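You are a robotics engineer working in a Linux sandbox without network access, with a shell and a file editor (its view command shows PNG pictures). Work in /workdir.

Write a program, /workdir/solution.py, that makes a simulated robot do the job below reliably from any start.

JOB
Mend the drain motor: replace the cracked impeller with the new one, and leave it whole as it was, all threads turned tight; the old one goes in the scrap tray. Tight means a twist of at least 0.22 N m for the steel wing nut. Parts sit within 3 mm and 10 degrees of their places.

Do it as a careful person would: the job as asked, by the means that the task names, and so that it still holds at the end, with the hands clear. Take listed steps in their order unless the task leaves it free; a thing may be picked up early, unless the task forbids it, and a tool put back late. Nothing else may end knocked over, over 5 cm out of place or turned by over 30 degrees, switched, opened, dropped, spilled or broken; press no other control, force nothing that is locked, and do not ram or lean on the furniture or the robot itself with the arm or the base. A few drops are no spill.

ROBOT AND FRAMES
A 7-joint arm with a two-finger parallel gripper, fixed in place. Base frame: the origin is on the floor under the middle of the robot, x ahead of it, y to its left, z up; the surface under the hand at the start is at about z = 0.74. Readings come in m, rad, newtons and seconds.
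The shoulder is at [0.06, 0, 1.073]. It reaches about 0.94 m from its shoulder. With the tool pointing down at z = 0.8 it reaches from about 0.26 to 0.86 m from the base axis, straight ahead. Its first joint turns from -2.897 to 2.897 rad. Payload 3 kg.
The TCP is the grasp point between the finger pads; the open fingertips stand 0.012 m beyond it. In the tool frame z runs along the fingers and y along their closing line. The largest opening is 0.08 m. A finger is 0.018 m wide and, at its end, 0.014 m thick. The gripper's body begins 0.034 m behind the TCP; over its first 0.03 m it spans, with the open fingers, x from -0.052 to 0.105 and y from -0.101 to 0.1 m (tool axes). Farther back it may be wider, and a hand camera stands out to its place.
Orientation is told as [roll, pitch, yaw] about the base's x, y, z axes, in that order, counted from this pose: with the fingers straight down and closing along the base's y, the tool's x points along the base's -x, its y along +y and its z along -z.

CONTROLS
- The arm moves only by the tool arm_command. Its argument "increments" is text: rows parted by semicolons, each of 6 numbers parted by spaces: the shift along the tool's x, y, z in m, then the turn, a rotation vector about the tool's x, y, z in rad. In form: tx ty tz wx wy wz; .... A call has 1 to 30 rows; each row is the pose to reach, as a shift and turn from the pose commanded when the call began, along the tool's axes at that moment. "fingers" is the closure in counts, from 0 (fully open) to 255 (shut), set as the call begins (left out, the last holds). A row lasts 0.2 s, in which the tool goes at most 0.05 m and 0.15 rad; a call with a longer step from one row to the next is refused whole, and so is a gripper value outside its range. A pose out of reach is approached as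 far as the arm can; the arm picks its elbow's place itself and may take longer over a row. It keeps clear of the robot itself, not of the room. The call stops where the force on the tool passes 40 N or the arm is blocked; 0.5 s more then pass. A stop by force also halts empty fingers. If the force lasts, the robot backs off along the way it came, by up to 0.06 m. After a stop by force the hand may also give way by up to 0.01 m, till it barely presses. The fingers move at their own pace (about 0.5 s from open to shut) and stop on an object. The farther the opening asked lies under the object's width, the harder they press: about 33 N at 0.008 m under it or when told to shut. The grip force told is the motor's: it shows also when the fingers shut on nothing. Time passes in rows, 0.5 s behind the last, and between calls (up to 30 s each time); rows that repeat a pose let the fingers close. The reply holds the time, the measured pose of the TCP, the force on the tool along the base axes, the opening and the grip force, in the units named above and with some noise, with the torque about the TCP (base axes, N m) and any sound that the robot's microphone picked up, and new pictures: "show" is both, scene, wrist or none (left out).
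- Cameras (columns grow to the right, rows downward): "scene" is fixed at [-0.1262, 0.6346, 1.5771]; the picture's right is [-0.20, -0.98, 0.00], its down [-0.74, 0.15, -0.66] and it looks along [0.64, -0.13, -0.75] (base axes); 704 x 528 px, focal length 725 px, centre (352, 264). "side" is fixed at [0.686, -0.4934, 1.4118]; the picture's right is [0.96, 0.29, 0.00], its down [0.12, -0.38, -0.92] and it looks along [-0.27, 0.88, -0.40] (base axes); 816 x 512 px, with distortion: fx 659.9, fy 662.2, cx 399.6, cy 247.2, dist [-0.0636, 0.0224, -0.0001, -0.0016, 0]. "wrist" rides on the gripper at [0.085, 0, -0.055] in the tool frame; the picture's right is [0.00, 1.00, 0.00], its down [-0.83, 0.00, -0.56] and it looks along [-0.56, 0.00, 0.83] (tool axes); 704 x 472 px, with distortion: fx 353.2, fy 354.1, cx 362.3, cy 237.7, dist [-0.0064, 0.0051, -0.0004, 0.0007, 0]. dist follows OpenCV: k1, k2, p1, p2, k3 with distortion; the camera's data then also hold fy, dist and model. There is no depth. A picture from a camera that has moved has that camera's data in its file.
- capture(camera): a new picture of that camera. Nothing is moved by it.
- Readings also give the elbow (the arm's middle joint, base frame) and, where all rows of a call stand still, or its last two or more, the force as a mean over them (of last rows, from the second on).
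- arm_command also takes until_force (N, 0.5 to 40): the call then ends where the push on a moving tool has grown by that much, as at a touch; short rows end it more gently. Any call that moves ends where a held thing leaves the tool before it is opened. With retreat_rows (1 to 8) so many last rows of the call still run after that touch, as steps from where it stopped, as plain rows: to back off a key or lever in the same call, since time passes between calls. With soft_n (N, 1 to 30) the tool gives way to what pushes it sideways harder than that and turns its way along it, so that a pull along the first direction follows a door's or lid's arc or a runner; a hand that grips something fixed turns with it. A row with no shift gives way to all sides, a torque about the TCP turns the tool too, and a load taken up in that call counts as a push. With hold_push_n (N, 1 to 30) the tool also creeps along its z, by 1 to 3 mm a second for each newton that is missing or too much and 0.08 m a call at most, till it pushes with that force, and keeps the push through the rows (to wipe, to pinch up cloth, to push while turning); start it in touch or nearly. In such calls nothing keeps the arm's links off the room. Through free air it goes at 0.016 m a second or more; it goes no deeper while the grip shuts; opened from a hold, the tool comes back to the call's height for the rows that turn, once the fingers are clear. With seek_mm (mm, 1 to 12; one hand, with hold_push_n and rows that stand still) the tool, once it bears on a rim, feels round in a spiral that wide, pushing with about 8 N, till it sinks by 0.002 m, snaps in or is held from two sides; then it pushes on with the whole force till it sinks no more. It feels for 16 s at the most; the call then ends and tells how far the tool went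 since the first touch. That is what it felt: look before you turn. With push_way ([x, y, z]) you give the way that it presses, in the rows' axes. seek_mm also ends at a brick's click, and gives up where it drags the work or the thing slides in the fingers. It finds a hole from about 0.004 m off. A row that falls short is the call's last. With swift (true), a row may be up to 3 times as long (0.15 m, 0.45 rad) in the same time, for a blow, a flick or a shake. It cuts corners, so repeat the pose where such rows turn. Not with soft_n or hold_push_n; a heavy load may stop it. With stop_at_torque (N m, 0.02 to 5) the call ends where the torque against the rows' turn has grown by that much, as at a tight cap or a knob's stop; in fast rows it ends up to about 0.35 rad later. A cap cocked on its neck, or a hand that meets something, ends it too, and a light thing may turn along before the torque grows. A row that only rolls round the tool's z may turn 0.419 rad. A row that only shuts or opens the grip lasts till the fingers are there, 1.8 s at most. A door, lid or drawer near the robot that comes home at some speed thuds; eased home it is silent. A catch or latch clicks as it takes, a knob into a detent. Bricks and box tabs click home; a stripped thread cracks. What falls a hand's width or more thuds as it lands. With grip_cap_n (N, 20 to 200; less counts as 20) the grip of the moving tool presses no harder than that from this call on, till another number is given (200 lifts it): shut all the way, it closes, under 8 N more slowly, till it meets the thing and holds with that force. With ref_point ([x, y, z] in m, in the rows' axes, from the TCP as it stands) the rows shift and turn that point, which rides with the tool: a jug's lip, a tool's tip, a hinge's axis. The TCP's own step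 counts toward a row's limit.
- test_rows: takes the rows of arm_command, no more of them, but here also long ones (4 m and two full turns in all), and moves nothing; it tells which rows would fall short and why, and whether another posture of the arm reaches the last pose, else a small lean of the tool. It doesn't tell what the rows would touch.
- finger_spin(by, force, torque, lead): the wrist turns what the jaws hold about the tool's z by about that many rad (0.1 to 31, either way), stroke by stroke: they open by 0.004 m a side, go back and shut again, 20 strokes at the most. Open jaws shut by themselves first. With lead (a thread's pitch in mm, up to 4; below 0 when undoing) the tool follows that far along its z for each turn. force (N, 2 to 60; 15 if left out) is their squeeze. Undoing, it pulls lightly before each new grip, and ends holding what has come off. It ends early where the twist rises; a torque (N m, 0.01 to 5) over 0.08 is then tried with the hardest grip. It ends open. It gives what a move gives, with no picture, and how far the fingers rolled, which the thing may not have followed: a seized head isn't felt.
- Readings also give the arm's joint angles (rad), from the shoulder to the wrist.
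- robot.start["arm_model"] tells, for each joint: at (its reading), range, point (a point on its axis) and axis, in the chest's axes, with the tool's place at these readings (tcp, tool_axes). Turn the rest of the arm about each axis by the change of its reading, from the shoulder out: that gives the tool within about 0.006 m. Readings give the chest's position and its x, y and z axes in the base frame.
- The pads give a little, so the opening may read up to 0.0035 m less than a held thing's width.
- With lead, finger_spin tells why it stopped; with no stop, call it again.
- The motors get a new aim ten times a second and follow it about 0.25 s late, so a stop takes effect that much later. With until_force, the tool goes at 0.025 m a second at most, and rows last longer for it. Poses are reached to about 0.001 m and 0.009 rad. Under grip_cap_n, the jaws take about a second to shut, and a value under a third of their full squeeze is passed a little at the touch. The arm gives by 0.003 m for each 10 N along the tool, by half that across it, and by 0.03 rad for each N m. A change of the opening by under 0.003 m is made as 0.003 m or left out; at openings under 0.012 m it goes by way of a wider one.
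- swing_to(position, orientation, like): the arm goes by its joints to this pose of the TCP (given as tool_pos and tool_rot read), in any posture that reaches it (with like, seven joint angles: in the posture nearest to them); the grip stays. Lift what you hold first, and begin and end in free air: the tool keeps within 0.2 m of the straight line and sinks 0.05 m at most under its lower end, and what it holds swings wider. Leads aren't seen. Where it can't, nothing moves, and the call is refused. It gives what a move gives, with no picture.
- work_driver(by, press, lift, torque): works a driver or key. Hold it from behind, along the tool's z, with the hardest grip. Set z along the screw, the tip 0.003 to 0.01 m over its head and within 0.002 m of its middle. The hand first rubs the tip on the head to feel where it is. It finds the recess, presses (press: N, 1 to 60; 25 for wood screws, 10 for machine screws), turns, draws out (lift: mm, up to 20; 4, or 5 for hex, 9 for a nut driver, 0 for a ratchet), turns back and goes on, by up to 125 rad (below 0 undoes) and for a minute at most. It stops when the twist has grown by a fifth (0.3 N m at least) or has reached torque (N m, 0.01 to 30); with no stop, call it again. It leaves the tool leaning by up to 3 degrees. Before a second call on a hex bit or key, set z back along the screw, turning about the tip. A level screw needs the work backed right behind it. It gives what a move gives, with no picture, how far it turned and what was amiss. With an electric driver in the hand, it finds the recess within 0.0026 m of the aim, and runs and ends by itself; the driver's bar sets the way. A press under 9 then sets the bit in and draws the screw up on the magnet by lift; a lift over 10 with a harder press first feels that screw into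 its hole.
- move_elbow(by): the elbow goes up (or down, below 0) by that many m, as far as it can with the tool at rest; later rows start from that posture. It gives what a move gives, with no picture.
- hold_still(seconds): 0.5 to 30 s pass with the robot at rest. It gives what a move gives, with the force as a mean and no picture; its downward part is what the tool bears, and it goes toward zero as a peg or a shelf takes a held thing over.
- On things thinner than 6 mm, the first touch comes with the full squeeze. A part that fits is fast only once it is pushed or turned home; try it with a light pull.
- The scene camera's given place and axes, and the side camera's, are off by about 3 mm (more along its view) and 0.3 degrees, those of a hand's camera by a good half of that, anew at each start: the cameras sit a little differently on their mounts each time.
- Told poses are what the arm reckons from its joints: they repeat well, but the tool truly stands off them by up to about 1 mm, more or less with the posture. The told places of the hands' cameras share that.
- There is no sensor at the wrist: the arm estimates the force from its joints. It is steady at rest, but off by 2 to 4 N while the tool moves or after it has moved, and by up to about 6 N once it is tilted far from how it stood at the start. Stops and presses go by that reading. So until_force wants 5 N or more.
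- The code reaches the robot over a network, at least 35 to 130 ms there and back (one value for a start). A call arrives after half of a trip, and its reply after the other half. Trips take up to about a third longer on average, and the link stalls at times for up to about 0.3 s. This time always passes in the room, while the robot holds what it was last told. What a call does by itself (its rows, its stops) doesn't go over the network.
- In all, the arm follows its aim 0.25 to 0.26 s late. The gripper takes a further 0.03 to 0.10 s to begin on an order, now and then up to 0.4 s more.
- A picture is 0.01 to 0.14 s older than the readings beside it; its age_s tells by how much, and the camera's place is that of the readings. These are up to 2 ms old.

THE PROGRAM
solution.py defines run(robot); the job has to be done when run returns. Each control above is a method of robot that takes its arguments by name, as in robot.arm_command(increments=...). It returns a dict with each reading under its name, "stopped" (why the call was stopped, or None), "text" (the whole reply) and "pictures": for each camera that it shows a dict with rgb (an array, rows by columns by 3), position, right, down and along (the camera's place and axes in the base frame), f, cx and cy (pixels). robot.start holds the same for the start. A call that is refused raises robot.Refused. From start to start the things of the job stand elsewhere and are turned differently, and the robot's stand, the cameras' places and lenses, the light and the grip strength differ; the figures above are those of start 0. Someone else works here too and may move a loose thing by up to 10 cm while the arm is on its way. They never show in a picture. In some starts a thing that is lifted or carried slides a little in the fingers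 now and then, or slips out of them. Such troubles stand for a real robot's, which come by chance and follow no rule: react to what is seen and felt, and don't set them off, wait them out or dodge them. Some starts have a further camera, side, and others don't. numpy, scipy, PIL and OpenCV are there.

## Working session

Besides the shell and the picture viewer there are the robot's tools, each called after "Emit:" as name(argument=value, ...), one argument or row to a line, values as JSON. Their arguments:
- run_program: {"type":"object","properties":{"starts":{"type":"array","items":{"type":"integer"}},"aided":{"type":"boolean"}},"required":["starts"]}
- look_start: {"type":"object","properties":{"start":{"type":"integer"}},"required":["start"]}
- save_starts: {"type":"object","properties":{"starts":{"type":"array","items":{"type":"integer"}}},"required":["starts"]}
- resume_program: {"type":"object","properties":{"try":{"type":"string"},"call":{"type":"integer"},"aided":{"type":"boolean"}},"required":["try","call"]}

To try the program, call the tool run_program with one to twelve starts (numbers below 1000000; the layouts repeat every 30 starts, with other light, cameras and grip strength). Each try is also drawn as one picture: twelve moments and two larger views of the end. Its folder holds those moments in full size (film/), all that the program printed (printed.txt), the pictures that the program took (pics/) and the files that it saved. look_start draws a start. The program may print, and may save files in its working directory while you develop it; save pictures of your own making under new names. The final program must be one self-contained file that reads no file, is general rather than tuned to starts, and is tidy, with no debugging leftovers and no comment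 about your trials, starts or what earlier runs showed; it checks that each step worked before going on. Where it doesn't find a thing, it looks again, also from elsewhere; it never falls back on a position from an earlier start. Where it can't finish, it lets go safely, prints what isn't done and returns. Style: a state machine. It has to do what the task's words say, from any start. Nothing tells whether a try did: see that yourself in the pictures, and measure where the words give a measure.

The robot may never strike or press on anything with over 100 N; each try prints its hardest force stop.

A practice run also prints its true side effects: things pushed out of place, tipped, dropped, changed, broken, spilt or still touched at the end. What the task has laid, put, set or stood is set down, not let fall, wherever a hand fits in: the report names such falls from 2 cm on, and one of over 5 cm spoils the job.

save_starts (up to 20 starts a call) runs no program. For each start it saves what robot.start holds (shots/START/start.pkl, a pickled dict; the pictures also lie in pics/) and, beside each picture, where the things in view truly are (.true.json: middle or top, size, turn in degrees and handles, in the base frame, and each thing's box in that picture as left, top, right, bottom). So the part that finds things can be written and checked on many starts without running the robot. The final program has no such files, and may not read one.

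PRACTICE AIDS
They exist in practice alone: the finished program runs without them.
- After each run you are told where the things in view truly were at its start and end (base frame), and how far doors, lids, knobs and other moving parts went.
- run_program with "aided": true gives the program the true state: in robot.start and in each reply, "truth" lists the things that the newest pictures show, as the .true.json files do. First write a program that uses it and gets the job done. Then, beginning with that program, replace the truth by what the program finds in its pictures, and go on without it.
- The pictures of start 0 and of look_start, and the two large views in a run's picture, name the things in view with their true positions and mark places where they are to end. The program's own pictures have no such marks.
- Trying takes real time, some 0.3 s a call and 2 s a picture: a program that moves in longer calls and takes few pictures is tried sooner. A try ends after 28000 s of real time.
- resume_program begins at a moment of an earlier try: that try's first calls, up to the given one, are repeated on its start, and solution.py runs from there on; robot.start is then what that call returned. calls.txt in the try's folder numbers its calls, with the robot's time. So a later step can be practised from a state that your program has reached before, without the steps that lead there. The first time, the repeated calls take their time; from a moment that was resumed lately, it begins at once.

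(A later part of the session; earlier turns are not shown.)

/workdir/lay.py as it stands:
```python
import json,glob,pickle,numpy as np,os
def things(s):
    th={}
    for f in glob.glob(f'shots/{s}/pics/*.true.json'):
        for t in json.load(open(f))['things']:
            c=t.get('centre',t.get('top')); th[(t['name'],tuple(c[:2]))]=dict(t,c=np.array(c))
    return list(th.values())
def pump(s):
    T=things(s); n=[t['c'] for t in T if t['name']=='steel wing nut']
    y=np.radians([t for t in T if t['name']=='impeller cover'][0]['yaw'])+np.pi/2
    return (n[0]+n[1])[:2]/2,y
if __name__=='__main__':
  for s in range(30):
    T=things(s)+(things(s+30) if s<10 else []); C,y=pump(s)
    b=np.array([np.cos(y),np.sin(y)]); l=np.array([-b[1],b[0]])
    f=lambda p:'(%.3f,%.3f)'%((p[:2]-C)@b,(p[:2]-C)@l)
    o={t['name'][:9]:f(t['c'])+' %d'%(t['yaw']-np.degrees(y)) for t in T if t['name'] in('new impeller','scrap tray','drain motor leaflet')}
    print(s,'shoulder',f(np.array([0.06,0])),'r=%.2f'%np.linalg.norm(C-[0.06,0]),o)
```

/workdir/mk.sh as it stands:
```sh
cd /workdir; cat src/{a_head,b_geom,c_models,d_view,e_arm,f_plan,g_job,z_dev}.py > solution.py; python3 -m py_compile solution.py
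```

```bash
cd /workdir && cat src/g_job.py; cat src/z_dev.py
```

```text
# ----------------------------------------------------------- state machine

class Job:
    """The state machine. Each state is a method that returns the next state."""

    GOOD_MATCH, SURE_MATCH = 0.45, 0.6
    CLOSE = 0.035           # the height over a grip for the last look
    EMPTY = 1.2 * MM        # an opening below this holds nothing
    HOLD_NOISE = np.array([1.8 * MM, 1.8 * MM, 1.8 * MM, 0.12, 0.12, 0.12])
    PITCH = 1.0 * MM
    MOST_HALF_TURNS = 20
    TIGHT = 0.45            # N m: twice what is asked, as the torque is only estimated
    MOST_STEPS, MOST_TROUBLES = 500, 25

    def __init__(self, robot):
        self.robot = robot
        self.arm = Arm(robot)
        self.world = Workplace(self.arm)
        self.mount = np.eye(4)
        self.part = self.goal = None        # the part at work and the place it is to go to
        self.grip = self.held = None        # how it is taken, and its pose in the hand while it is held
        self.planned = None                 # the hand pose that the present step is making for

    def run(self):
        state, troubles = self.find_pump, 0
        for _ in range(self.MOST_STEPS):
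            log_state(self, state)
            try:
                state = state()
            except (Trouble, self.robot.Refused) as trouble:
                print(f"Trouble: {trouble}.")
                state, troubles = self.recover, troubles + 1
            if state is None:
                return
            if troubles == self.MOST_TROUBLES:
                break
        self.give_up()

    # ------------------------------------------------------------- looking

    def look(self):
        picture = self.arm.picture()
        blockers = fingers_at(self.arm.hand, self.arm.width, FINGER_SHADOW)
        if self.held is not None:
            blockers.append((self.part.shape, self.arm.hand @ self.held))
        return View(picture, self.mount, blockers)

    def fixed_views(self):
        for name in self.robot.start["pictures"]:
            if name != "wrist":
                yield View(self.robot.capture(camera=name)["pictures"][name])

    def spot_pump(self, views):
        found = [pair for view in views for pair in search(
            view, PUMP, ((-60, 0, 106), YELLOW), all_round(pose(BENCH * UP)), self.arm.shoulder, 0.9)[:1]]
        match, placed = max(found, key=itemgetter(0), default=(0, None))
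        return placed if match > self.GOOD_MATCH else None

    def look_round(self, centre):
        """Views of a place from three sides."""
        arm, world, views = self.arm, self.world, []
        for turn in np.array([1.9, 0.0, -1.9]) * np.copysign(1, arm.roll_off(arm.aim)):
            for height, nearer in product((0.23, 0.32), (0.0, 0.06, 0.12)):
                over = pose(centre * LEVEL + (BENCH + height) * UP + nearer * unit((arm.shoulder - centre) * LEVEL))
                hand = over @ pose(yaw=arm.easy_yaw(over) + turn) @ pose((-0.03, 0, 0))
                if arm.reaches(hand) and world.clearance(hand, 0.08, self.load) > 0.025:
                    self.travel(hand, 0.08 if self.held is None else None)
                    views.append(self.look())
                    break
        return views

    def sight(self, part, view):
        """Brings the part's pose up to date; tells whether it is about where it was thought to be."""
        before = part.pose
        rests = all_round(shifted(before, -before[:3, 3] * LEVEL), part.period if tilt_of(before) < 0.01 else 2 * np.pi)
        found = self.world.find(view, part, rests, before[:3, 3], 0.012)[:1]
        if part.place == Place.BENCH and not (found and found[0][0] > self.SURE_MATCH):
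            found += self.world.find(view, part, rests, before[:3, 3], 0.15)[:1]
        match, placed = max(found, key=itemgetter(0), default=(0, None))
        log('sight', part.name, [round(float(m), 2) for m, _ in found], found and ((placed - before)[:2, 3] / MM).round(1), found and np.degrees(turn_of(placed @ np.linalg.inv(before))[2]).round(1))
        if part.place in (Place.PUMP, Place.STUD):
            if match > self.GOOD_MATCH and apart(placed, before) < 3.5 * MM:
                part.pose = shifted(placed, (before - placed)[:3, 3])
                return turn_between(placed, before) < 0.2
        elif match > self.GOOD_MATCH:
            unmoved = apart(placed, before) < 5 * MM and turn_between(placed, before) < 0.2
            if unmoved or match > self.SURE_MATCH:
                part.pose = placed
                return unmoved
        self.world.false_sightings.append(before)
        part.place = Place.LOST
        return False

    def check_hold(self):
        """Makes sure that the part is in the fingers and measures whether it has slid in them."""
        arm, part = self.arm, self.part
        picture = arm.picture()
        if arm.width < self.EMPTY:
            raise Trouble(f"the {part.name} is not in the fingers")
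        view = View(picture, self.mount, fingers_at(np.eye(4), arm.width, FINGER_SHADOW), arm.hand)
        guesses = [shifted(self.held, -slide * MM * arm.hand[2, :3]) for slide in (0, 2, 4, 6, 9, 12, 16)]
        match, held = best_fits(view, part.shape, guesses, IN_THE_FINGERS, 2 * MM)[0]
        change = np.r_[(held - self.held)[:3, 3], turn_of(held @ np.linalg.inv(self.held))]
        log('hold', part.name, round(float(match), 2), (change[:3] / MM).round(1), change[3:].round(2), arm.width, 'SLID' if np.any(np.abs(change) > self.HOLD_NOISE) else '')
        if match > self.GOOD_MATCH:
            self.held = nudged(self.held, change * (np.abs(change) > self.HOLD_NOISE))
        if match < self.GOOD_MATCH or tilt_of(self.held) > 0.1 or abs(arm.width - self.grip.width) > 3 * MM:
            self.grip = replace(self.grip, awkward=1)

    # ------------------------------------------------------------ handling

    @property
    def load(self):
        return None if self.held is None else (self.part.shape, self.held)

    @property
    def held_pose(self):
        return self.arm.hand @ self.held

    def travel(self, target, opening=None):
        way = self.world.route(target, max(self.arm.width, opening or 0), self.load)
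        self.arm.move(*way, opening=opening, gently=self.held is not None)

    def shut(self, grip):
        self.arm.grip(0.0)
        if self.arm.width < self.EMPTY or (grip.plain and abs(self.arm.width - grip.width) > 4 * MM):
            raise Trouble(f"the fingers missed the {self.part.name}")
        self.grip, self.held = grip, np.linalg.inv(grip.hand)

    def pull_clear(self):
        """Raises the held part off what it stands on or sticks in; tells whether it came free."""
        arm, world, part = self.arm, self.world, self.part
        start, bottom = arm.aim, lowest([(part.shape, self.held_pose)])
        if world.is_over_pump(self.held_pose):
            way = [shifted(start, max(0, (world.pump @ part.seat)[2, 3] + part.entry + 8 * MM - bottom) * UP)]
        else:
            rise = max(0, BENCH + 0.035 - bottom)
            way = [shifted(start, min(rise, 0.01) * UP), start @ pose(rise / start[2, 2] * UP)]
        free = not any(arm.feel(hand, 14) for hand in way) or arm.width < self.EMPTY
        if free:
            part.place = Place.HAND
        return free

    def set_down(self, hand, floor):
        """Lowers the held part till it stands on a floor, and lets go of it."""
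        arm, part = self.arm, self.part

        def height():
            return lowest(self.world.movers(arm.hand, arm.width, self.load)) - floor

        arm.move(shifted(hand, (arm.aim - hand)[2, 3] * UP))
        touched = arm.feel(shifted(hand, -0.015 * UP))
        log('down', touched, round(height() / MM, 1), np.degrees(tilt_of(self.held_pose)).round())
        if arm.width < self.EMPTY or height() > 6 * MM:
            self.check_hold()
        if not touched or height() > (6 * MM if self.grip.awkward < 8 else 20 * MM):
            raise Trouble(f"the {part.name} did not come to stand")
        part.pose = self.world.stood(part, self.held_pose, floor)

    def let_go(self, place):
        self.arm.grip(max(self.grip.opening, self.arm.width + 10 * MM))
        self.part.place, self.held = place, None
        self.arm.move(self.arm.aim @ pose(self.world.HOVER * UP))

    def regrip(self, roll):
        """Lets go of the nut, lifts the fingers over its wings, rolls back and takes it again."""
        arm, nut = self.arm, self.part
        above = shifted(arm.aim, 0.022 * UP)
        back = arm.arc(above, above, roll, 0.0, arm.ROW_ROLL)
        self.held = None
        if arm.follow([arm.aim, arm.aim, above, *back], self.grip.opening):
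            raise Trouble(f"the fingers caught on the {nut.name}")
        arm.raise_elbow()
        grip = min(nut.grips, key=lambda grip: abs(wrap(yaw_of(nut.pose @ grip.hand) - yaw_of(arm.aim))))
        arm.move(nut.pose @ grip.hand)
        self.shut(grip)

    def turn_nut(self, angle, **options):
        """Turns the held nut about its stud, clockwise below 0; tells whether the turn was stopped."""
        arm, nut = self.arm, self.part
        seat, before = self.world.pump @ nut.seat, arm.roll_off(arm.aim)
        rise = max(self.PITCH * angle / (2 * np.pi), (seat - nut.pose)[2, 3])
        stopped = arm.follow(arm.arc(arm.aim, seat, angle, rise, arm.ROW_TURN if options else arm.ROW_ROLL), **options)
        turned = arm.roll_off(arm.aim) - before
        nut.pose = nut.pose @ pose(rise * turned / angle * UP, turned)
        log('turn', round(turned, 2), stopped, arm.reply['wrist_torque'][2], arm.reply['force'], arm.width, round((nut.pose - seat)[2, 3] / MM, 1))
        return stopped

    def wind_back(self):
        """Regrips the nut if the wrist has no room left to turn it on; gives the room."""
        if self.arm.roll_off(self.arm.aim) < 0.1 - np.pi / 2:
            self.regrip(np.pi)
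        return self.arm.roll_off(self.arm.aim) + np.pi / 2

    def comes_off(self):
        """Pulls lightly at the held nut."""
        arm = self.arm
        height = arm.hand[2, 3]
        arm.follow([shifted(arm.aim, 3 * MM * UP)] * 2)
        log('pull', round((arm.hand[2, 3] - height) / MM, 1))
        return arm.hand[2, 3] - height > 1.5 * MM

    # -------------------------------------------------------------- states

    def find_pump(self):
        """Finds the pump in the pictures at hand or from other sides, and checks it from above."""
        arm, world = self.arm, self.world
        pictures = self.robot.start["pictures"].values()
        arm.move(shifted(arm.aim, (world.CEILING - arm.aim[2, 3]) * UP))
        guess = self.spot_pump(View(picture) for picture in pictures)
        for azimuth in (0.8, 0.0, -0.8, 0.4, 1.2, 1.8, None):
            if guess is not None:
                arm.move(guess @ pose((-0.17, 0, world.CEILING - BENCH)), opening=0.08)
                world.survey = [self.look()]
                world.pump = self.spot_pump(world.survey)
                if world.pump is not None and apart(world.pump, guess) < 0.05:
                    return self.calibrate
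            if azimuth is not None:
                arm.move(pose(arm.shoulder * LEVEL + world.CEILING * UP, azimuth) @ pose((0.42, 0, 0)))
                guess = self.spot_pump([self.look(), *self.fixed_views()])
        raise Trouble("the pump is nowhere to be seen")

    def calibrate(self):
        """Fits the pump's pose and the hand camera's mount to views from three sides."""
        arm, world = self.arm, self.world
        for turn, height in ((-2.0, 0.30), (0.0, 0.22), (2.0, 0.22)):
            arm.move(pose(world.pump[:3, 3] + height * UP, arm.easy_yaw(world.pump) + turn))
            world.survey.append(self.look())
        world.pump, self.mount = refine(world.survey, PUMP, world.pump, ON_A_LEVEL, 8 * MM, mount=np.eye(4))
        log('pump', world.pump[:2, 3].round(4), np.degrees(yaw_of(world.pump)).round(2), (self.mount[:3, 3] / MM).round(1))
        if min(view.match(PUMP, world.pump) for view in world.survey) < self.GOOD_MATCH:
            raise Trouble("the views of the pump do not agree")
        for part in (*world.nuts, world.cover, world.old):
            part.pose = world.pump @ part.seat
        return self.map_bench

    def map_bench(self):
        """Finds the leaflets, the scrap tray and the new impeller in the views of the pump."""
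        world = self.world
        world.leaflets = find_leaflets(world.survey, world.pump)
        log('leaflets', [((np.linalg.inv(world.pump) @ w)[:2, 3].round(3), np.degrees(yaw_of(w) - yaw_of(world.pump)).round()) for _, w in world.leaflets])
        for part in (world.tray, world.new):
            rests = all_round(pose(BENCH * UP), part.period)
            found = [pair for view in world.survey for pair in world.find(view, part, rests, world.pump[:3, 3], 0.47)]
            match, placed = max(found, key=itemgetter(0), default=(0, None))
            log('map', part.name, round(float(match), 2))
            if match > self.GOOD_MATCH:
                world.settle(part, placed)
        return self.choose

    def steps_left(self):
        """The parts that have yet to be moved, each with its next place."""
        world = self.world
        take_off = [(part, Place.BENCH) for part in (*world.nuts, world.cover)]
        swap = [(world.old, Place.TRAY), (world.new, Place.PUMP)]
        put_on = [(part, Place.PUMP) for part in (world.cover, *world.nuts)]
        steps = swap + put_on if world.new.place == Place.PUMP else take_off + swap
        return [(part, place) for part, place in steps if part.place != place]

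    def choose(self):
        """Decides what is to be done next."""
        self.planned = None
        if any(part.place == Place.LOST for part in self.world.parts):
            return self.search
        if self.held is None:
            self.part, self.goal = next(iter(self.steps_left()), (None, None))
            return self.approach if self.part else self.inspect
        if self.goal == Place.TRAY:
            return self.scrap
        return self.fit if self.goal == Place.PUMP and self.grip.plain else self.park

    def search(self):
        """Looks for a lost part where it was last, and then all round the pump."""
        world = self.world
        part = next(part for part in world.parts if part.place == Place.LOST)
        centres = [] if part.pose is None else [part.pose[:3, 3]]
        centres += list(apply(world.pump, [(0, -0.2, 0), (-0.15, 0, 0), (0, 0.2, 0), (0.08, 0, 0), (-0.05, -0.38, 0)]))
        best = (self.GOOD_MATCH, None)
        for centre in centres:
            best = max(best, world.locate(part, self.look_round(centre), centre, 0.22), key=itemgetter(0))
            log('search', part.name, round(float(best[0]), 2))
            if best[0] > self.SURE_MATCH:
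                break
        if best[1] is None:
            raise Trouble(f"the {part.name} is nowhere to be seen")
        world.settle(part, best[1])
        log('found', part.name, part.place.name, part.middle(part.pose).round(4), np.degrees(tilt_of(part.pose)).round(), truth_of(self, part))
        return self.choose

    def approach(self):
        """Brings the open hand over the part, and makes sure twice that it is still there."""
        world, part = self.world, self.part
        for height in (world.HOVER, self.CLOSE):
            self.grip = world.grip_for(part)
            self.planned = part.pose @ self.grip.hand
            self.travel(self.planned @ pose(height * UP), self.grip.opening)
            self.arm.raise_elbow()
            if not self.sight(part, self.look()):
                return self.choose
        return self.grasp

    def grasp(self):
        arm, part = self.arm, self.part
        hand = part.pose @ self.grip.hand
        arm.move(hand @ pose(self.CLOSE * UP))
        if not arm.feel(hand, 8):
            arm.move(hand)
        elif np.linalg.norm((arm.hand - hand)[:3, 3]) > 3 * MM:
            raise Trouble(f"the fingers touched something at the {part.name}")
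        self.shut(self.grip)
        if part in self.world.nuts and part.place in (Place.PUMP, Place.STUD):
            part.place = Place.STUD
            return self.engage if self.goal == Place.PUMP else self.unscrew
        part.place = Place.HAND
        return self.lift

    def unscrew(self):
        """Turns the nut off by half turns, and pulls at it after each."""
        arm, nut = self.arm, self.part
        for _ in range(self.MOST_HALF_TURNS):
            if self.turn_nut(max(0.2, np.pi / 2 - arm.roll_off(arm.aim))):
                raise Trouble(f"the {nut.name} does not turn")
            if self.comes_off():
                return self.lift
            self.regrip(-np.pi)
        raise Trouble(f"the {nut.name} does not come off")

    def lift(self):
        if not self.pull_clear():
            raise Trouble(f"the {self.part.name} does not come free")
        self.check_hold()
        return self.choose

    def park(self):
        """Stands the held part on a free piece of the bench, righting it if it was taken lying."""
        self.planned = self.world.parking_for(self.part, self.held, self.grip.opening)
        self.travel(shifted(self.planned, self.CLOSE * UP))
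        self.check_hold()
        self.set_down(self.planned, BENCH)
        self.let_go(Place.BENCH)
        return self.confirm

    def scrap(self):
        """Sets the cracked impeller down in the tray, making sure twice that the tray is still there."""
        world = self.world
        for height in (world.HOVER, self.CLOSE + 0.01):
            self.planned = world.scrapping_for(self.held, self.grip.opening)
            self.travel(shifted(self.planned, height * UP))
            self.check_hold()
            if not self.sight(world.tray, self.look()):
                return self.choose
        self.set_down(world.scrapping_for(self.held, self.grip.opening), BENCH + TRAY_FLOOR * MM)
        self.let_go(Place.TRAY)
        return self.confirm

    def fit(self):
        """Puts the held part on its shaft or studs, feeling for the way if it does not slide on."""
        arm, world, part = self.arm, self.world, self.part
        seat, is_nut = world.pump @ part.seat, part in world.nuts

        def is_on():
            log('fit', round((self.held_pose - seat)[2, 3] / MM, 1), ((self.held_pose - seat)[:2, 3] / MM).round(1))
            return (self.held_pose - seat)[2, 3] < (part.entry - 3 * MM if is_nut else 2.5 * MM)

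        self.planned = world.seating_for(part, self.held, self.grip.opening)
        self.travel(shifted(self.planned, (part.entry + 0.015) * UP))
        arm.raise_elbow()
        self.check_hold()
        if not self.grip.plain:
            return self.park
        hand = world.seating_for(part, self.held, self.grip.opening)
        arm.move(shifted(hand, (part.entry + 0.005) * UP))
        arm.feel(shifted(hand, -4 * MM * UP))
        if arm.width < self.EMPTY or not is_on():
            self.check_hold()
        if not is_on():
            arm.seek(8 if is_nut else 10)
        if not is_on():
            arm.feel(shifted(arm.aim, ((hand - arm.aim)[2, 3] - 4 * MM) * UP), 10)
        if not is_on():
            raise Trouble(f"the {part.name} does not go on")
        if is_nut:
            part.pose, part.place = pose(apply(seat, THREAD * MM * UP), yaw_of(self.held_pose)), Place.STUD
            return self.engage
        part.pose = seat
        self.let_go(Place.PUMP)
        return self.confirm

    def engage(self):
        """Starts the nut on its thread with a light push, and tries it with a pull."""
        arm = self.arm
        for _ in range(3):
            room = self.wind_back()
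            arm.follow([shifted(arm.aim, -1.5 * MM * UP)])
            self.turn_nut(-room, stop_at_torque=0.4)
            turned = shifted(arm.aim, 1.5 * MM * UP)
            arm.follow([turned])
            loose = self.comes_off()
            arm.follow([turned])
            if not loose:
                return self.run_down
        raise Trouble(f"the {self.part.name} does not take its thread")

    def run_down(self):
        """Spins the nut down its stud till it meets the cover."""
        for _ in range(self.MOST_HALF_TURNS):
            if self.turn_nut(-self.wind_back(), stop_at_torque=0.4):
                return self.tighten
        raise Trouble(f"the {self.part.name} does not meet the cover")

    def tighten(self):
        """Turns the nut on in small steps. Its twist is the torque that goes when the fingers open."""
        arm = self.arm
        for _ in range(20):
            self.turn_nut(-min(0.15, self.wind_back()))
            loaded = arm.twist()
            log('twist', round(loaded, 2))
            if loaded > self.TIGHT + 0.15:
                arm.grip(self.grip.opening)
                twist = loaded - arm.twist()
                log('true twist', round(twist, 2))
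                if twist > self.TIGHT:
                    print(f"The {self.part.name} is tight, with {twist:.2f} N m.")
                    self.part.pose[2, 3] = (self.world.pump @ self.part.seat)[2, 3]
                    self.let_go(Place.PUMP)
                    return self.confirm
                self.shut(self.grip)
        return self.run_down

    def confirm(self):
        """Looks whether the part is where it was put."""
        world, part, view = self.world, self.part, self.look()
        self.sight(part, view)
        if part.place == Place.TRAY:
            self.sight(world.tray, view)
            if not world.is_in_tray(part):
                part.place = Place.LOST
        return self.choose

    def inspect(self):
        """Draws the hand back and looks whether all is still as it should be."""
        world = self.world
        self.part = world.old
        over = pose(world.tray.pose[:3, 3] + 0.32 * UP)
        self.travel(over @ pose(yaw=self.arm.easy_yaw(over)) @ pose((-0.05, 0, 0)), 0.08)
        self.confirm()
        if self.steps_left() or world.tray.place == Place.LOST:
            return self.choose
        print("The drain motor is mended.")
        return None

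    def recover(self):
        """Backs off after a trouble. A part that is held is put down and taken afresh."""
        arm, world, part = self.arm, self.world, self.part
        if world.cover.pose is None:
            return self.find_pump
        if self.planned is not None:
            world.failed_hands.append(self.planned)
        if self.held is not None:
            if arm.width > self.EMPTY and self.pull_clear():
                self.grip = replace(self.grip, awkward=max(1, self.grip.awkward))
                return self.park
            part.pose, self.held = self.held_pose, None
        if part is not None and part.place not in (Place.PUMP, Place.TRAY):
            part.place = Place.LOST
        if self.grip is not None and arm.width < self.grip.opening - 3 * MM:
            arm.grip(self.grip.opening)
        if arm.aim[2, 3] < BENCH + 0.2:
            arm.feel(arm.aim @ pose(0.05 * UP), 15)
        return self.choose

    def give_up(self):
        """Puts down what is held, draws the hand back and tells what is not done."""
        arm, world = self.arm, self.world
        troubles = (Trouble, self.robot.Refused)
        with suppress(*troubles):
            if self.held is not None and self.pull_clear():
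                self.park()
        with suppress(*troubles):
            if self.held is not None:
                arm.feel(shifted(arm.aim, (BENCH - arm.aim[2, 3]) * UP))
                self.let_go(Place.ASTRAY)
        with suppress(*troubles):
            arm.feel(shifted(arm.aim, max(0, BENCH + 0.3 - arm.aim[2, 3]) * UP), 15)
        print("The drain motor is not mended.")
        for part, place in self.steps_left():
            print(f"Not done: the {part.name} is {part.place.value}, not {place.value}.")
        if world.new.place != Place.PUMP:
            print("Not done: the cover and the wing nuts are not put back over a new impeller.")


def run(robot):
    Job(robot).run()


def log_state(job, state):
    open('log.txt', 'a').write(f"{job.arm.reply['time_s']:6.1f} s  {state.__name__} {job.part.name if job.part else ''} #{len(job.robot.calls)}\n")
def truth_of(job, part):
    key = {'left': 'steel', 'righ': 'steel', 'cove': 'impeller c'}.get(part.name[:4], part.name[:5])
    for n, k, r in job.robot.calls[::-1][:6]:
        T = [t for t in r.get('truth', []) if t['name'].startswith(key) and 'centre' in t] if isinstance(r, dict) else []
        if T:
            t = min(T, key=lambda t: np.linalg.norm(t['centre'] - part.middle(part.pose)))
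            return 'truth', t['centre'], t['tilt']
_LOG = []
def log(*a):
    _LOG.append(' '.join(str(x) for x in a))
    open('log.txt', 'a').write('      ' + _LOG[-1] + '\n')
_print = print
def print(*a):
    open('log.txt', 'a').write(' '.join(str(x) for x in a) + '\n')
    if 'tight' not in a[0]: _print(a[0][:90])
class _Rec:
    def __init__(s, robot):
        s._r = robot; s.start = robot.start; s.Refused = robot.Refused; s.calls = []
    def __getattr__(s, name):
        def f(**k):
            try: r = getattr(s._r, name)(**k)
            except s.Refused as e:
                s.calls.append((name, k, str(e))); raise
            c = dict(r); c['pictures'] = {n: dict(p, rgb=cv2.imencode('.png', np.asarray(p['rgb']))[1]) for n, p in (r.get('pictures') or {}).items()}
            s.calls.append((name, k, c))
            if r.get('stopped'): log('#%d stop:' % len(s.calls), r['stopped'][:110])
            for l in r['text'].split('\n'):
                if 'sound' in l or 'heard' in l: log('#%d' % len(s.calls), l[:200])
            if r.get('pictures'): log('#%d pic' % len(s.calls), [(t['name'][:9], t.get('centre'), t.get('yaw'), t.get('tilt')) for t in r.get('truth', []) if t['name'][:5] in ('steel', 'impel', 'crack', 'new i')] or '')
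            return r
        return f
_run = run
def run(robot):
    import pickle, time
    np.set_printoptions(suppress=True, linewidth=200)
    rec = _Rec(robot); t = time.time()
    try: _run(rec)
    finally:
        pickle.dump(dict(start=robot.start, calls=rec.calls), open('calls.pkl', 'wb')); _print('real %.0f cpu %.0f' % (time.time() - t, time.process_time()))
```

```bash
cd /workdir && bash mk.sh && cat sumr.py shc.py wl.py lib.py && nproc && free -g && du -sh runs && df -h . | tail -1
```

```text
import sys,glob,re
pat=sys.argv[2] if len(sys.argv)>2 else 'trouble|SLID|heard|mended|not done|hunt'
for d in sorted(glob.glob('runs/%s_start*'%sys.argv[1]),key=lambda d:int(d.split('start')[1])):
    print('==',d[5:]); st=''; prev=''
    try: L=open(d+'/log.txt').read().split('\n')
    except OSError: continue
    for l in L:
        if re.match(r' *\d+\.\d s ',l): st=l.strip()
        elif re.search(pat,l) and ' pic ' not in l and 'map_bench' not in st: print('  ',st,'|',(prev if 'SLID' in l else l).strip()[:150])
        prev=l
from lib import *
d=calls(sys.argv[1])
for k in range(int(sys.argv[2]),min(int(sys.argv[3]),len(d['calls']))+1):
    n,kw,r=d['calls'][k-1]
    if not isinstance(r,dict): print(k,n,r); continue
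    print(k,n[:7],{a[:6]:(b if a!='increments' else len(b.split(';'))) for a,b in kw.items()},r.get('time_s'),r.get('tool_pos'),r.get('tool_rot'),r.get('force'),r.get('width'),(r.get('stopped') or '')[:50],
      [(t['name'][:9],t['centre'],t['yaw'],t['tilt']) for t in r.get('truth',[]) if len(sys.argv)>4 and t['name'].startswith(sys.argv[4]) and 'centre' in t] or '')
from lib import *
import lay,types
def world_for(run,s):
    d=calls(run); W=wpics(d); C,y=lay.pump(s%30)
    rb=types.SimpleNamespace(start=d['start'],Refused=KeyError)
    j=Job(rb); w=j.world
    w.survey=[mkview(r) for k,r in W[:4]]
    w.pump,j.mount=refine(w.survey,PUMP,pose((*C,BENCH),y),ON_A_LEVEL,8*MM,mount=np.eye(4))
    for p in (*w.nuts,w.cover,w.old): p.pose=w.pump@p.seat
    return d,j,w
for _f in ('a_head','b_geom','c_models','d_view','e_arm','f_plan','g_job'): exec(open('/workdir/src/%s.py'%_f).read())
import cam,time,sys
from mont import mont
np.set_printoptions(precision=3,suppress=True,linewidth=200)
def tool(p,rpy):
    T=pose(p); T[:3,:3]=Rotation.from_euler('xyz',rpy).as_matrix()@np.diag([-1.,1,-1]); return T
def fingers(T,w): return [(FINGER_SHADOW,T@pose((0,w/2,0))),(FINGER_SHADOW,T@pose((0,-w/2,0),np.pi))]
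def over(v,items,s=2,pad=15,blockers=(),crop=True,rot=True):
    im=(255*(v.rgb[:,:,::-1]/255.)**0.8).astype(np.uint8); im=cv2.resize(im,None,fx=s,fy=s,interpolation=cv2.INTER_CUBIC); U=[]
    for k,(sh,T) in enumerate(items):
        idx,uv,n,_=v.outline(sh,T,[x for j,x in enumerate(items) if j!=k]+list(blockers)); U.append(uv)
        for u in uv: cv2.circle(im,tuple(np.round(((u+0.5)*s-0.5)*16).astype(int)),14,(0,255,0),-1,cv2.LINE_AA,4)
    U=np.concatenate(U) if U else []
    if crop and len(U):
        lo=np.maximum(U.min(0)-pad,0).astype(int)*s; hi=(U.max(0)+pad).astype(int)*s; im=im[lo[1]:hi[1],lo[0]:hi[0]]
    return cv2.rotate(im,cv2.ROTATE_180) if rot else im
log=print
def calls(run):
    d=cam.load('/workdir/runs/%s/calls.pkl'%run); out=[]
    for k,(n,kw,r) in enumerate(d['calls'],1):
        if isinstance(r,dict):
            for p in r['pictures'].values(): p['rgb']=cv2.imdecode(p['rgb'],1)
    return d
def hand_of(r): return pose(r['tool_pos'],rotvec=Rotation.from_euler('xyz',r['tool_rot']).as_rotvec())
def wpics(d): return [(k,r) for k,(n,kw,r) in enumerate(d['calls'],1) if isinstance(r,dict) and 'wrist' in r['pictures']]
def mkview(r,mount=np.eye(4)): return View(r['pictures']['wrist'],mount,fingers_at(hand_of(r),r['width'],FINGER_SHADOW))
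2
               total        used        free      shared  buff/cache   available
Mem:               3           0           3           0           0           3
Swap:              0           0           0
927M	runs
/dev/vda        252G  2.6G   79G   4% /
```

Emit:
run_program(
  starts=[14,15,16,17,18,19,20,21,22,23,24,28],
  aided=true,
)

```text
start 14: the program ran to its end; ended at 1035 s after 565 calls; force stops 0; side effects: none; picture: runs/017_start14/film.png
truly, at the start (base frame, m): new impeller middle [0.405, 0.449, 0.754], turned 31.0 degrees; impeller cover middle [0.25, 0.682, 0.859], turned -45.0 degrees; steel wing nut middle [0.221, 0.734, 0.872], turned -45.0 degrees; steel wing nut middle [0.303, 0.652, 0.872], turned -45.0 degrees; scrap tray top [0.35, 0.575, 0.744], turned 40.0 degrees
truly, at the end (base frame, m): new impeller middle [0.262, 0.693, 0.84], turned 45.0 degrees; impeller cover middle [0.25, 0.681, 0.859], turned -45.0 degrees; steel wing nut middle [0.221, 0.734, 0.872], turned -57.0 degrees; steel wing nut middle [0.303, 0.652, 0.872], turned 152.0 degrees; cracked impeller middle [0.35, 0.577, 0.758], turned -15.0 degrees; scrap tray top [0.35, 0.575, 0.744], turned 40.0 degrees; scrap tray middle [0.35, 0.575, 0.754], turned 40.0 degrees; drain motor leaflet middle [0.397, 0.832, 0.873], turned -55.0 degrees; feed board middle [0.523, 0.375, 0.746], turned 45.0 degrees; feed board middle [0.576, 0.322, 0.746], turned 45.0 degrees
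Trouble: the left wing nut is not in the fingers.
The drain motor is mended.
real 2232 cpu 413

start 15: the program ran to its end; ended at 957 s after 480 calls; force stops 0; side effects: none; picture: runs/017_start15/film.png
truly, at the start (base frame, m): new impeller middle [0.358, 0.368, 0.754], turned 151.0 degrees; impeller cover middle [0.25, 0.611, 0.859], turned -45.0 degrees; steel wing nut middle [0.221, 0.663, 0.872], turned -45.0 degrees; steel wing nut middle [0.303, 0.581, 0.872], turned -45.0 degrees; scrap tray top [0.4, 0.557, 0.744], turned 89.0 degrees
truly, at the end (base frame, m): new impeller middle [0.262, 0.622, 0.84], turned 135.0 degrees; impeller cover middle [0.25, 0.612, 0.859], turned -45.0 degrees; steel wing nut middle [0.221, 0.663, 0.872], turned 143.0 degrees; steel wing nut middle [0.303, 0.581, 0.872], turned 148.0 degrees; cracked impeller middle [0.402, 0.558, 0.758], turned -60.0 degrees; scrap tray top [0.4, 0.557, 0.744], turned 89.0 degrees; scrap tray middle [0.4, 0.557, 0.754], turned 89.0 degrees; feed board middle [0.523, 0.304, 0.746], turned 45.0 degrees; drain motor leaflet middle [0.424, 0.839, 0.873], turned -45.0 degrees; feed board middle [0.576, 0.251, 0.746], turned 45.0 degrees
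The drain motor is mended.
real 2383 cpu 472

start 16: the program ran to its end; ended at 873 s after 462 calls; force stops 0; side effects: none; picture: runs/017_start16/film.png
truly, at the start (base frame, m): new impeller middle [0.467, 0.617, 0.754], turned -147.0 degrees; impeller cover middle [0.286, 0.646, 0.859], turned -45.0 degrees; steel wing nut middle [0.256, 0.699, 0.872], turned -45.0 degrees; steel wing nut middle [0.338, 0.617, 0.872], turned -45.0 degrees; scrap tray top [0.571, 0.523, 0.744], turned 141.0 degrees
truly, at the end (base frame, m): new impeller middle [0.297, 0.658, 0.84], turned -135.0 degrees; impeller cover middle [0.286, 0.647, 0.859], turned -45.0 degrees; steel wing nut middle [0.256, 0.699, 0.872], turned 118.0 degrees; steel wing nut middle [0.338, 0.617, 0.872], turned 163.0 degrees; cracked impeller middle [0.572, 0.524, 0.758], turned -75.0 degrees; scrap tray top [0.571, 0.523, 0.744], turned 141.0 degrees; scrap tray middle [0.571, 0.523, 0.754], turned 141.0 degrees; feed board middle [0.559, 0.339, 0.746], turned 45.0 degrees; wringer leaflet middle [0.851, 0.476, 0.873], turned -45.0 degrees; feed board middle [0.612, 0.286, 0.746], turned 45.0 degrees; pressure bar middle [0.658, 0.24, 0.747], turned 45.0 degrees
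The drain motor is mended.
real 1563 cpu 72

start 17: the program ran to its end; ended at 871 s after 455 calls; force stops 0; side effects: none; picture: runs/017_start17/film.png
truly, at the start (base frame, m): new impeller middle [0.786, 0.153, 0.754], turned 83.0 degrees; impeller cover middle [0.659, 0.205, 0.859], turned -90.0 degrees; steel wing nut middle [0.675, 0.263, 0.872], turned -90.0 degrees; steel wing nut middle [0.675, 0.147, 0.872], turned -90.0 degrees; scrap tray top [0.731, -0.01, 0.744], turned 45.0 degrees; scrap tray middle [0.731, -0.01, 0.754], turned 45.0 degrees
truly, at the end (base frame, m): new impeller middle [0.675, 0.205, 0.84], turned 90.0 degrees; impeller cover middle [0.659, 0.205, 0.859], turned -90.0 degrees; steel wing nut middle [0.675, 0.263, 0.872], turned 81.0 degrees; steel wing nut middle [0.675, 0.147, 0.872], turned 96.0 degrees; cracked impeller middle [0.732, -0.01, 0.758], turned -105.0 degrees; scrap tray top [0.731, -0.01, 0.744], turned 45.0 degrees; scrap tray middle [0.731, -0.01, 0.754], turned 45.0 degrees; feed board middle [0.635, -0.205, 0.746], turned 0.0 degrees; feed board middle [0.635, -0.28, 0.746], turned 0.0 degrees; drain motor leaflet middle [0.939, 0.205, 0.873], turned -90.0 degrees; wringer leaflet middle [0.939, -0.315, 0.873], turned -90.0 degrees; pressure bar middle [0.635, -0.345, 0.747], turned 0.0 degrees
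The drain motor is mended.
real 1662 cpu 81

start 18: the program ran to its end; ended at 873 s after 438 calls; force stops 0; side effects: none; picture: runs/017_start18/film.png
truly, at the start (base frame, m): new impeller middle [0.393, 0.565, 0.754], turned -156.0 degrees; impeller cover middle [0.215, 0.575, 0.859], turned -45.0 degrees; steel wing nut middle [0.185, 0.628, 0.872], turned -45.0 degrees; steel wing nut middle [0.267, 0.546, 0.872], turned -45.0 degrees; scrap tray top [0.307, 0.427, 0.744], turned -176.0 degrees; scrap tray middle [0.307, 0.427, 0.754], turned -176.0 degrees; feed board middle [0.488, 0.269, 0.746], turned 45.0 degrees
truly, at the end (base frame, m): new impeller middle [0.226, 0.587, 0.84], turned -135.0 degrees; impeller cover middle [0.214, 0.575, 0.859], turned -45.0 degrees; steel wing nut middle [0.185, 0.628, 0.872], turned 133.0 degrees; steel wing nut middle [0.267, 0.546, 0.872], turned 152.0 degrees; cracked impeller middle [0.308, 0.428, 0.758], turned -45.0 degrees; scrap tray top [0.307, 0.427, 0.744], turned -176.0 degrees; scrap tray middle [0.307, 0.427, 0.754], turned -176.0 degrees; feed board middle [0.488, 0.269, 0.746], turned 45.0 degrees; feed board middle [0.541, 0.216, 0.746], turned 45.0 degrees
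The drain motor is mended.
real 1632 cpu 72

start 19: the program ran to its end; ended at 887 s after 460 calls; force stops 0; side effects: none; picture: runs/017_start19/film.png
truly, at the start (base frame, m): new impeller middle [0.411, 0.572, 0.754], turned -177.0 degrees; impeller cover middle [0.286, 0.646, 0.859], turned -45.0 degrees; steel wing nut middle [0.256, 0.699, 0.872], turned -45.0 degrees; steel wing nut middle [0.338, 0.617, 0.872], turned -45.0 degrees; scrap tray top [0.491, 0.449, 0.744], turned 147.0 degrees
truly, at the end (base frame, m): new impeller middle [0.297, 0.658, 0.84], turned -135.0 degrees; impeller cover middle [0.286, 0.647, 0.859], turned -45.0 degrees; steel wing nut middle [0.256, 0.699, 0.872], turned 113.0 degrees; steel wing nut middle [0.338, 0.617, 0.872], turned 129.0 degrees; cracked impeller middle [0.492, 0.447, 0.758], turned -75.0 degrees; scrap tray top [0.491, 0.449, 0.744], turned 147.0 degrees; scrap tray middle [0.491, 0.449, 0.754], turned 147.0 degrees; feed board middle [0.559, 0.339, 0.746], turned 45.0 degrees; feed board middle [0.612, 0.286, 0.746], turned 45.0 degrees; pressure bar middle [0.658, 0.24, 0.747], turned 45.0 degrees; wringer leaflet middle [0.851, 0.476, 0.873], turned -45.0 degrees; top bridge middle [0.717, 0.181, 0.75], turned 45.0 degrees
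The drain motor is mended.
real 1697 cpu 89

start 20: the program ran to its end; ended at 1011 s after 505 calls; force stops 0; side effects: none; picture: runs/017_start20/film.png
truly, at the start (base frame, m): new impeller middle [0.615, 0.254, 0.754], turned -64.0 degrees; impeller cover middle [0.595, 0.159, 0.859], turned 0.0 degrees; steel wing nut middle [0.537, 0.175, 0.872], turned 0.0 degrees; steel wing nut middle [0.653, 0.175, 0.872], turned 0.0 degrees; scrap tray top [0.788, 0.132, 0.744], turned 11.0 degrees
truly, at the end (base frame, m): new impeller middle [0.595, 0.175, 0.84], turned 0.0 degrees; impeller cover middle [0.595, 0.159, 0.859], turned 0.0 degrees; steel wing nut middle [0.537, 0.175, 0.872], turned -107.0 degrees; steel wing nut middle [0.653, 0.175, 0.872], turned -86.0 degrees; cracked impeller middle [0.792, 0.134, 0.758], turned -1.0 degrees; scrap tray top [0.788, 0.132, 0.744], turned 11.0 degrees; scrap tray middle [0.788, 0.132, 0.754], turned 11.0 degrees; feed board middle [1.005, 0.135, 0.746], turned 90.0 degrees; drain motor leaflet middle [0.641, 0.435, 0.873], turned 1.0 degrees
Trouble: the new impeller does not go on.
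The drain motor is mended.
real 1966 cpu 136

start 21: the program ran to its end; ended at 1094 s after 516 calls; force stops 1, the hardest at 40 N; side effects: none; picture: runs/017_start21/film.png
truly, at the start (base frame, m): new impeller middle [0.411, 0.515, 0.754], turned 45.0 degrees; impeller cover middle [0.25, 0.54, 0.859], turned -45.0 degrees; steel wing nut middle [0.221, 0.593, 0.872], turned -45.0 degrees; steel wing nut middle [0.303, 0.511, 0.872], turned -45.0 degrees; scrap tray top [0.32, 0.411, 0.744], turned 49.0 degrees; feed board middle [0.523, 0.233, 0.746], turned 45.0 degrees; feed board middle [0.576, 0.18, 0.746], turned 45.0 degrees; pressure bar middle [0.622, 0.134, 0.747], turned 45.0 degrees
truly, at the end (base frame, m): new impeller middle [0.262, 0.552, 0.84], turned 45.0 degrees; impeller cover middle [0.25, 0.54, 0.859], turned -45.0 degrees; steel wing nut middle [0.221, 0.593, 0.872], turned 118.0 degrees; steel wing nut middle [0.303, 0.511, 0.872], turned 135.0 degrees; cracked impeller middle [0.321, 0.409, 0.758], turned 150.0 degrees; scrap tray top [0.32, 0.411, 0.744], turned 49.0 degrees; scrap tray middle [0.32, 0.411, 0.754], turned 49.0 degrees; feed board middle [0.523, 0.233, 0.746], turned 45.0 degrees; drain motor leaflet middle [0.481, 0.695, 0.873], turned -45.0 degrees; feed board middle [0.576, 0.18, 0.746], turned 45.0 degrees
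The drain motor is mended.
real 2085 cpu 180

start 22: the program ran to its end; ended at 1393 s after 869 calls; force stops 0; side effects: none; picture: runs/017_start22/film.png
truly, at the start (base frame, m): new impeller middle [0.518, 0.596, 0.754], turned -91.0 degrees; impeller cover middle [0.25, 0.682, 0.859], turned -45.0 degrees; steel wing nut middle [0.221, 0.734, 0.872], turned -45.0 degrees; steel wing nut middle [0.303, 0.652, 0.872], turned -45.0 degrees; scrap tray top [0.407, 0.562, 0.744], turned 141.0 degrees
truly, at the end (base frame, m): new impeller middle [0.262, 0.693, 0.84], turned -45.0 degrees; impeller cover middle [0.251, 0.682, 0.859], turned -45.0 degrees; steel wing nut middle [0.221, 0.734, 0.872], turned 105.0 degrees; steel wing nut middle [0.303, 0.652, 0.872], turned 144.0 degrees; cracked impeller middle [0.407, 0.562, 0.758], turned -60.0 degrees; scrap tray top [0.407, 0.562, 0.744], turned 141.0 degrees; scrap tray middle [0.407, 0.562, 0.754], turned 141.0 degrees; feed board middle [0.523, 0.375, 0.746], turned 45.0 degrees; feed board middle [0.576, 0.322, 0.746], turned 45.0 degrees; drain motor leaflet middle [0.447, 0.886, 0.873], turned -46.0 degrees; pressure bar middle [0.622, 0.276, 0.747], turned 45.0 degrees
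Trouble: the hand did not arrive (stopped in row 5: the held thing left the tool; the comm
The drain motor is mended.
real 3052 cpu 780

start 23: the program ran to its end; ended at 968 s after 479 calls; force stops 0; side effects: none; picture: runs/017_start23/film.png
truly, at the start (base frame, m): new impeller middle [0.719, 0.229, 0.754], turned 87.0 degrees; impeller cover middle [0.609, 0.205, 0.859], turned -90.0 degrees; steel wing nut middle [0.625, 0.263, 0.872], turned -90.0 degrees; steel wing nut middle [0.625, 0.147, 0.872], turned -90.0 degrees; scrap tray top [0.673, 0.036, 0.744], turned -80.0 degrees; feed board middle [0.585, -0.28, 0.746], turned 0.0 degrees; feed board middle [0.585, -0.205, 0.746], turned 0.0 degrees; pressure bar middle [0.585, -0.345, 0.747], turned 0.0 degrees; top bridge middle [0.585, -0.429, 0.75], turned 0.0 degrees
truly, at the end (base frame, m): new impeller middle [0.625, 0.205, 0.84], turned 90.0 degrees; impeller cover middle [0.609, 0.206, 0.859], turned -90.0 degrees; steel wing nut middle [0.625, 0.263, 0.872], turned 56.0 degrees; steel wing nut middle [0.625, 0.147, 0.872], turned 92.0 degrees; cracked impeller middle [0.673, 0.035, 0.758], turned -105.0 degrees; scrap tray top [0.673, 0.036, 0.744], turned -80.0 degrees; scrap tray middle [0.673, 0.036, 0.754], turned -80.0 degrees; drain motor leaflet middle [0.879, 0.158, 0.873], turned -87.0 degrees; feed board middle [0.585, -0.205, 0.746], turned 0.0 degrees; feed board middle [0.585, -0.28, 0.746], turned 0.0 degrees
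The drain motor is mended.
real 1908 cpu 128

start 24: the program ran to its end; ended at 1124 s after 505 calls; force stops 0; side effects: none; picture: runs/017_start24/film.png
truly, at the start (base frame, m): new impeller middle [0.248, 0.426, 0.754], turned -80.0 degrees; impeller cover middle [0.286, 0.505, 0.859], turned -45.0 degrees; steel wing nut middle [0.256, 0.557, 0.872], turned -45.0 degrees; steel wing nut middle [0.338, 0.475, 0.872], turned -45.0 degrees; scrap tray top [0.474, 0.453, 0.744], turned -2.0 degrees; feed board middle [0.559, 0.198, 0.746], turned 45.0 degrees; scrap tray middle [0.474, 0.453, 0.754], turned -2.0 degrees; feed board middle [0.612, 0.145, 0.746], turned 45.0 degrees
truly, at the end (base frame, m): new impeller middle [0.297, 0.517, 0.84], turned -45.0 degrees; impeller cover middle [0.285, 0.505, 0.859], turned -45.0 degrees; steel wing nut middle [0.256, 0.557, 0.872], turned -55.0 degrees; steel wing nut middle [0.338, 0.475, 0.872], turned 141.0 degrees; cracked impeller middle [0.473, 0.452, 0.758], turned -60.0 degrees; scrap tray top [0.474, 0.453, 0.744], turned -2.0 degrees; scrap tray middle [0.474, 0.453, 0.754], turned -2.0 degrees; drain motor leaflet middle [0.483, 0.71, 0.873], turned -46.0 degrees; feed board middle [0.559, 0.198, 0.746], turned 45.0 degrees; feed board middle [0.612, 0.145, 0.746], turned 45.0 degrees; wringer leaflet middle [0.851, 0.335, 0.873], turned -45.0 degrees
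Trouble: the hand did not arrive (stopped in row 21: the held thing left the tool; the com
Trouble: the left wing nut is not in the fingers.
The drain motor is mended.
real 2895 cpu 873

start 28: the program ran to its end; ended at 1534 s after 655 calls; force stops 0; side effects: none; picture: runs/017_start28/film.png
truly, at the start (base frame, m): new impeller middle [0.447, 0.507, 0.754], turned -46.0 degrees; impeller cover middle [0.321, 0.469, 0.859], turned -45.0 degrees; steel wing nut middle [0.291, 0.522, 0.872], turned -45.0 degrees; steel wing nut middle [0.373, 0.44, 0.872], turned -45.0 degrees; scrap tray top [0.422, 0.353, 0.744], turned 145.0 degrees
truly, at the end (base frame, m): new impeller middle [0.332, 0.481, 0.84], turned -135.0 degrees; impeller cover middle [0.321, 0.47, 0.859], turned -45.0 degrees; steel wing nut middle [0.291, 0.522, 0.872], turned 112.0 degrees; steel wing nut middle [0.373, 0.44, 0.872], turned -48.0 degrees; cracked impeller middle [0.423, 0.354, 0.758], turned -105.0 degrees; scrap tray top [0.422, 0.353, 0.744], turned 145.0 degrees; scrap tray middle [0.422, 0.353, 0.754], turned 145.0 degrees; feed board middle [0.594, 0.163, 0.746], turned 45.0 degrees; feed board middle [0.647, 0.11, 0.746], turned 45.0 degrees; drain motor leaflet middle [0.49, 0.678, 0.873], turned -45.0 degrees
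Trouble: the hand did not arrive (stopped in row 12: the held thing left the tool; the com
Trouble: the hand did not arrive (None).
Trouble: the hand did not arrive (None).
Trouble: the left wing nut did not come to stand.
Trouble: the left wing nut did not come to stand.
Trouble: the left wing nut did not come to stand.
Trouble: the left wing nut did not come to stand.
Trouble: the left wing nut did not come to stand.
Trouble: the left wing nut did not come to stand.
Trouble: the left wing nut did not come to stand.
Trouble: the cracked impeller is not in the fingers.
The drain motor is mended.
real 4321 cpu 1838
```

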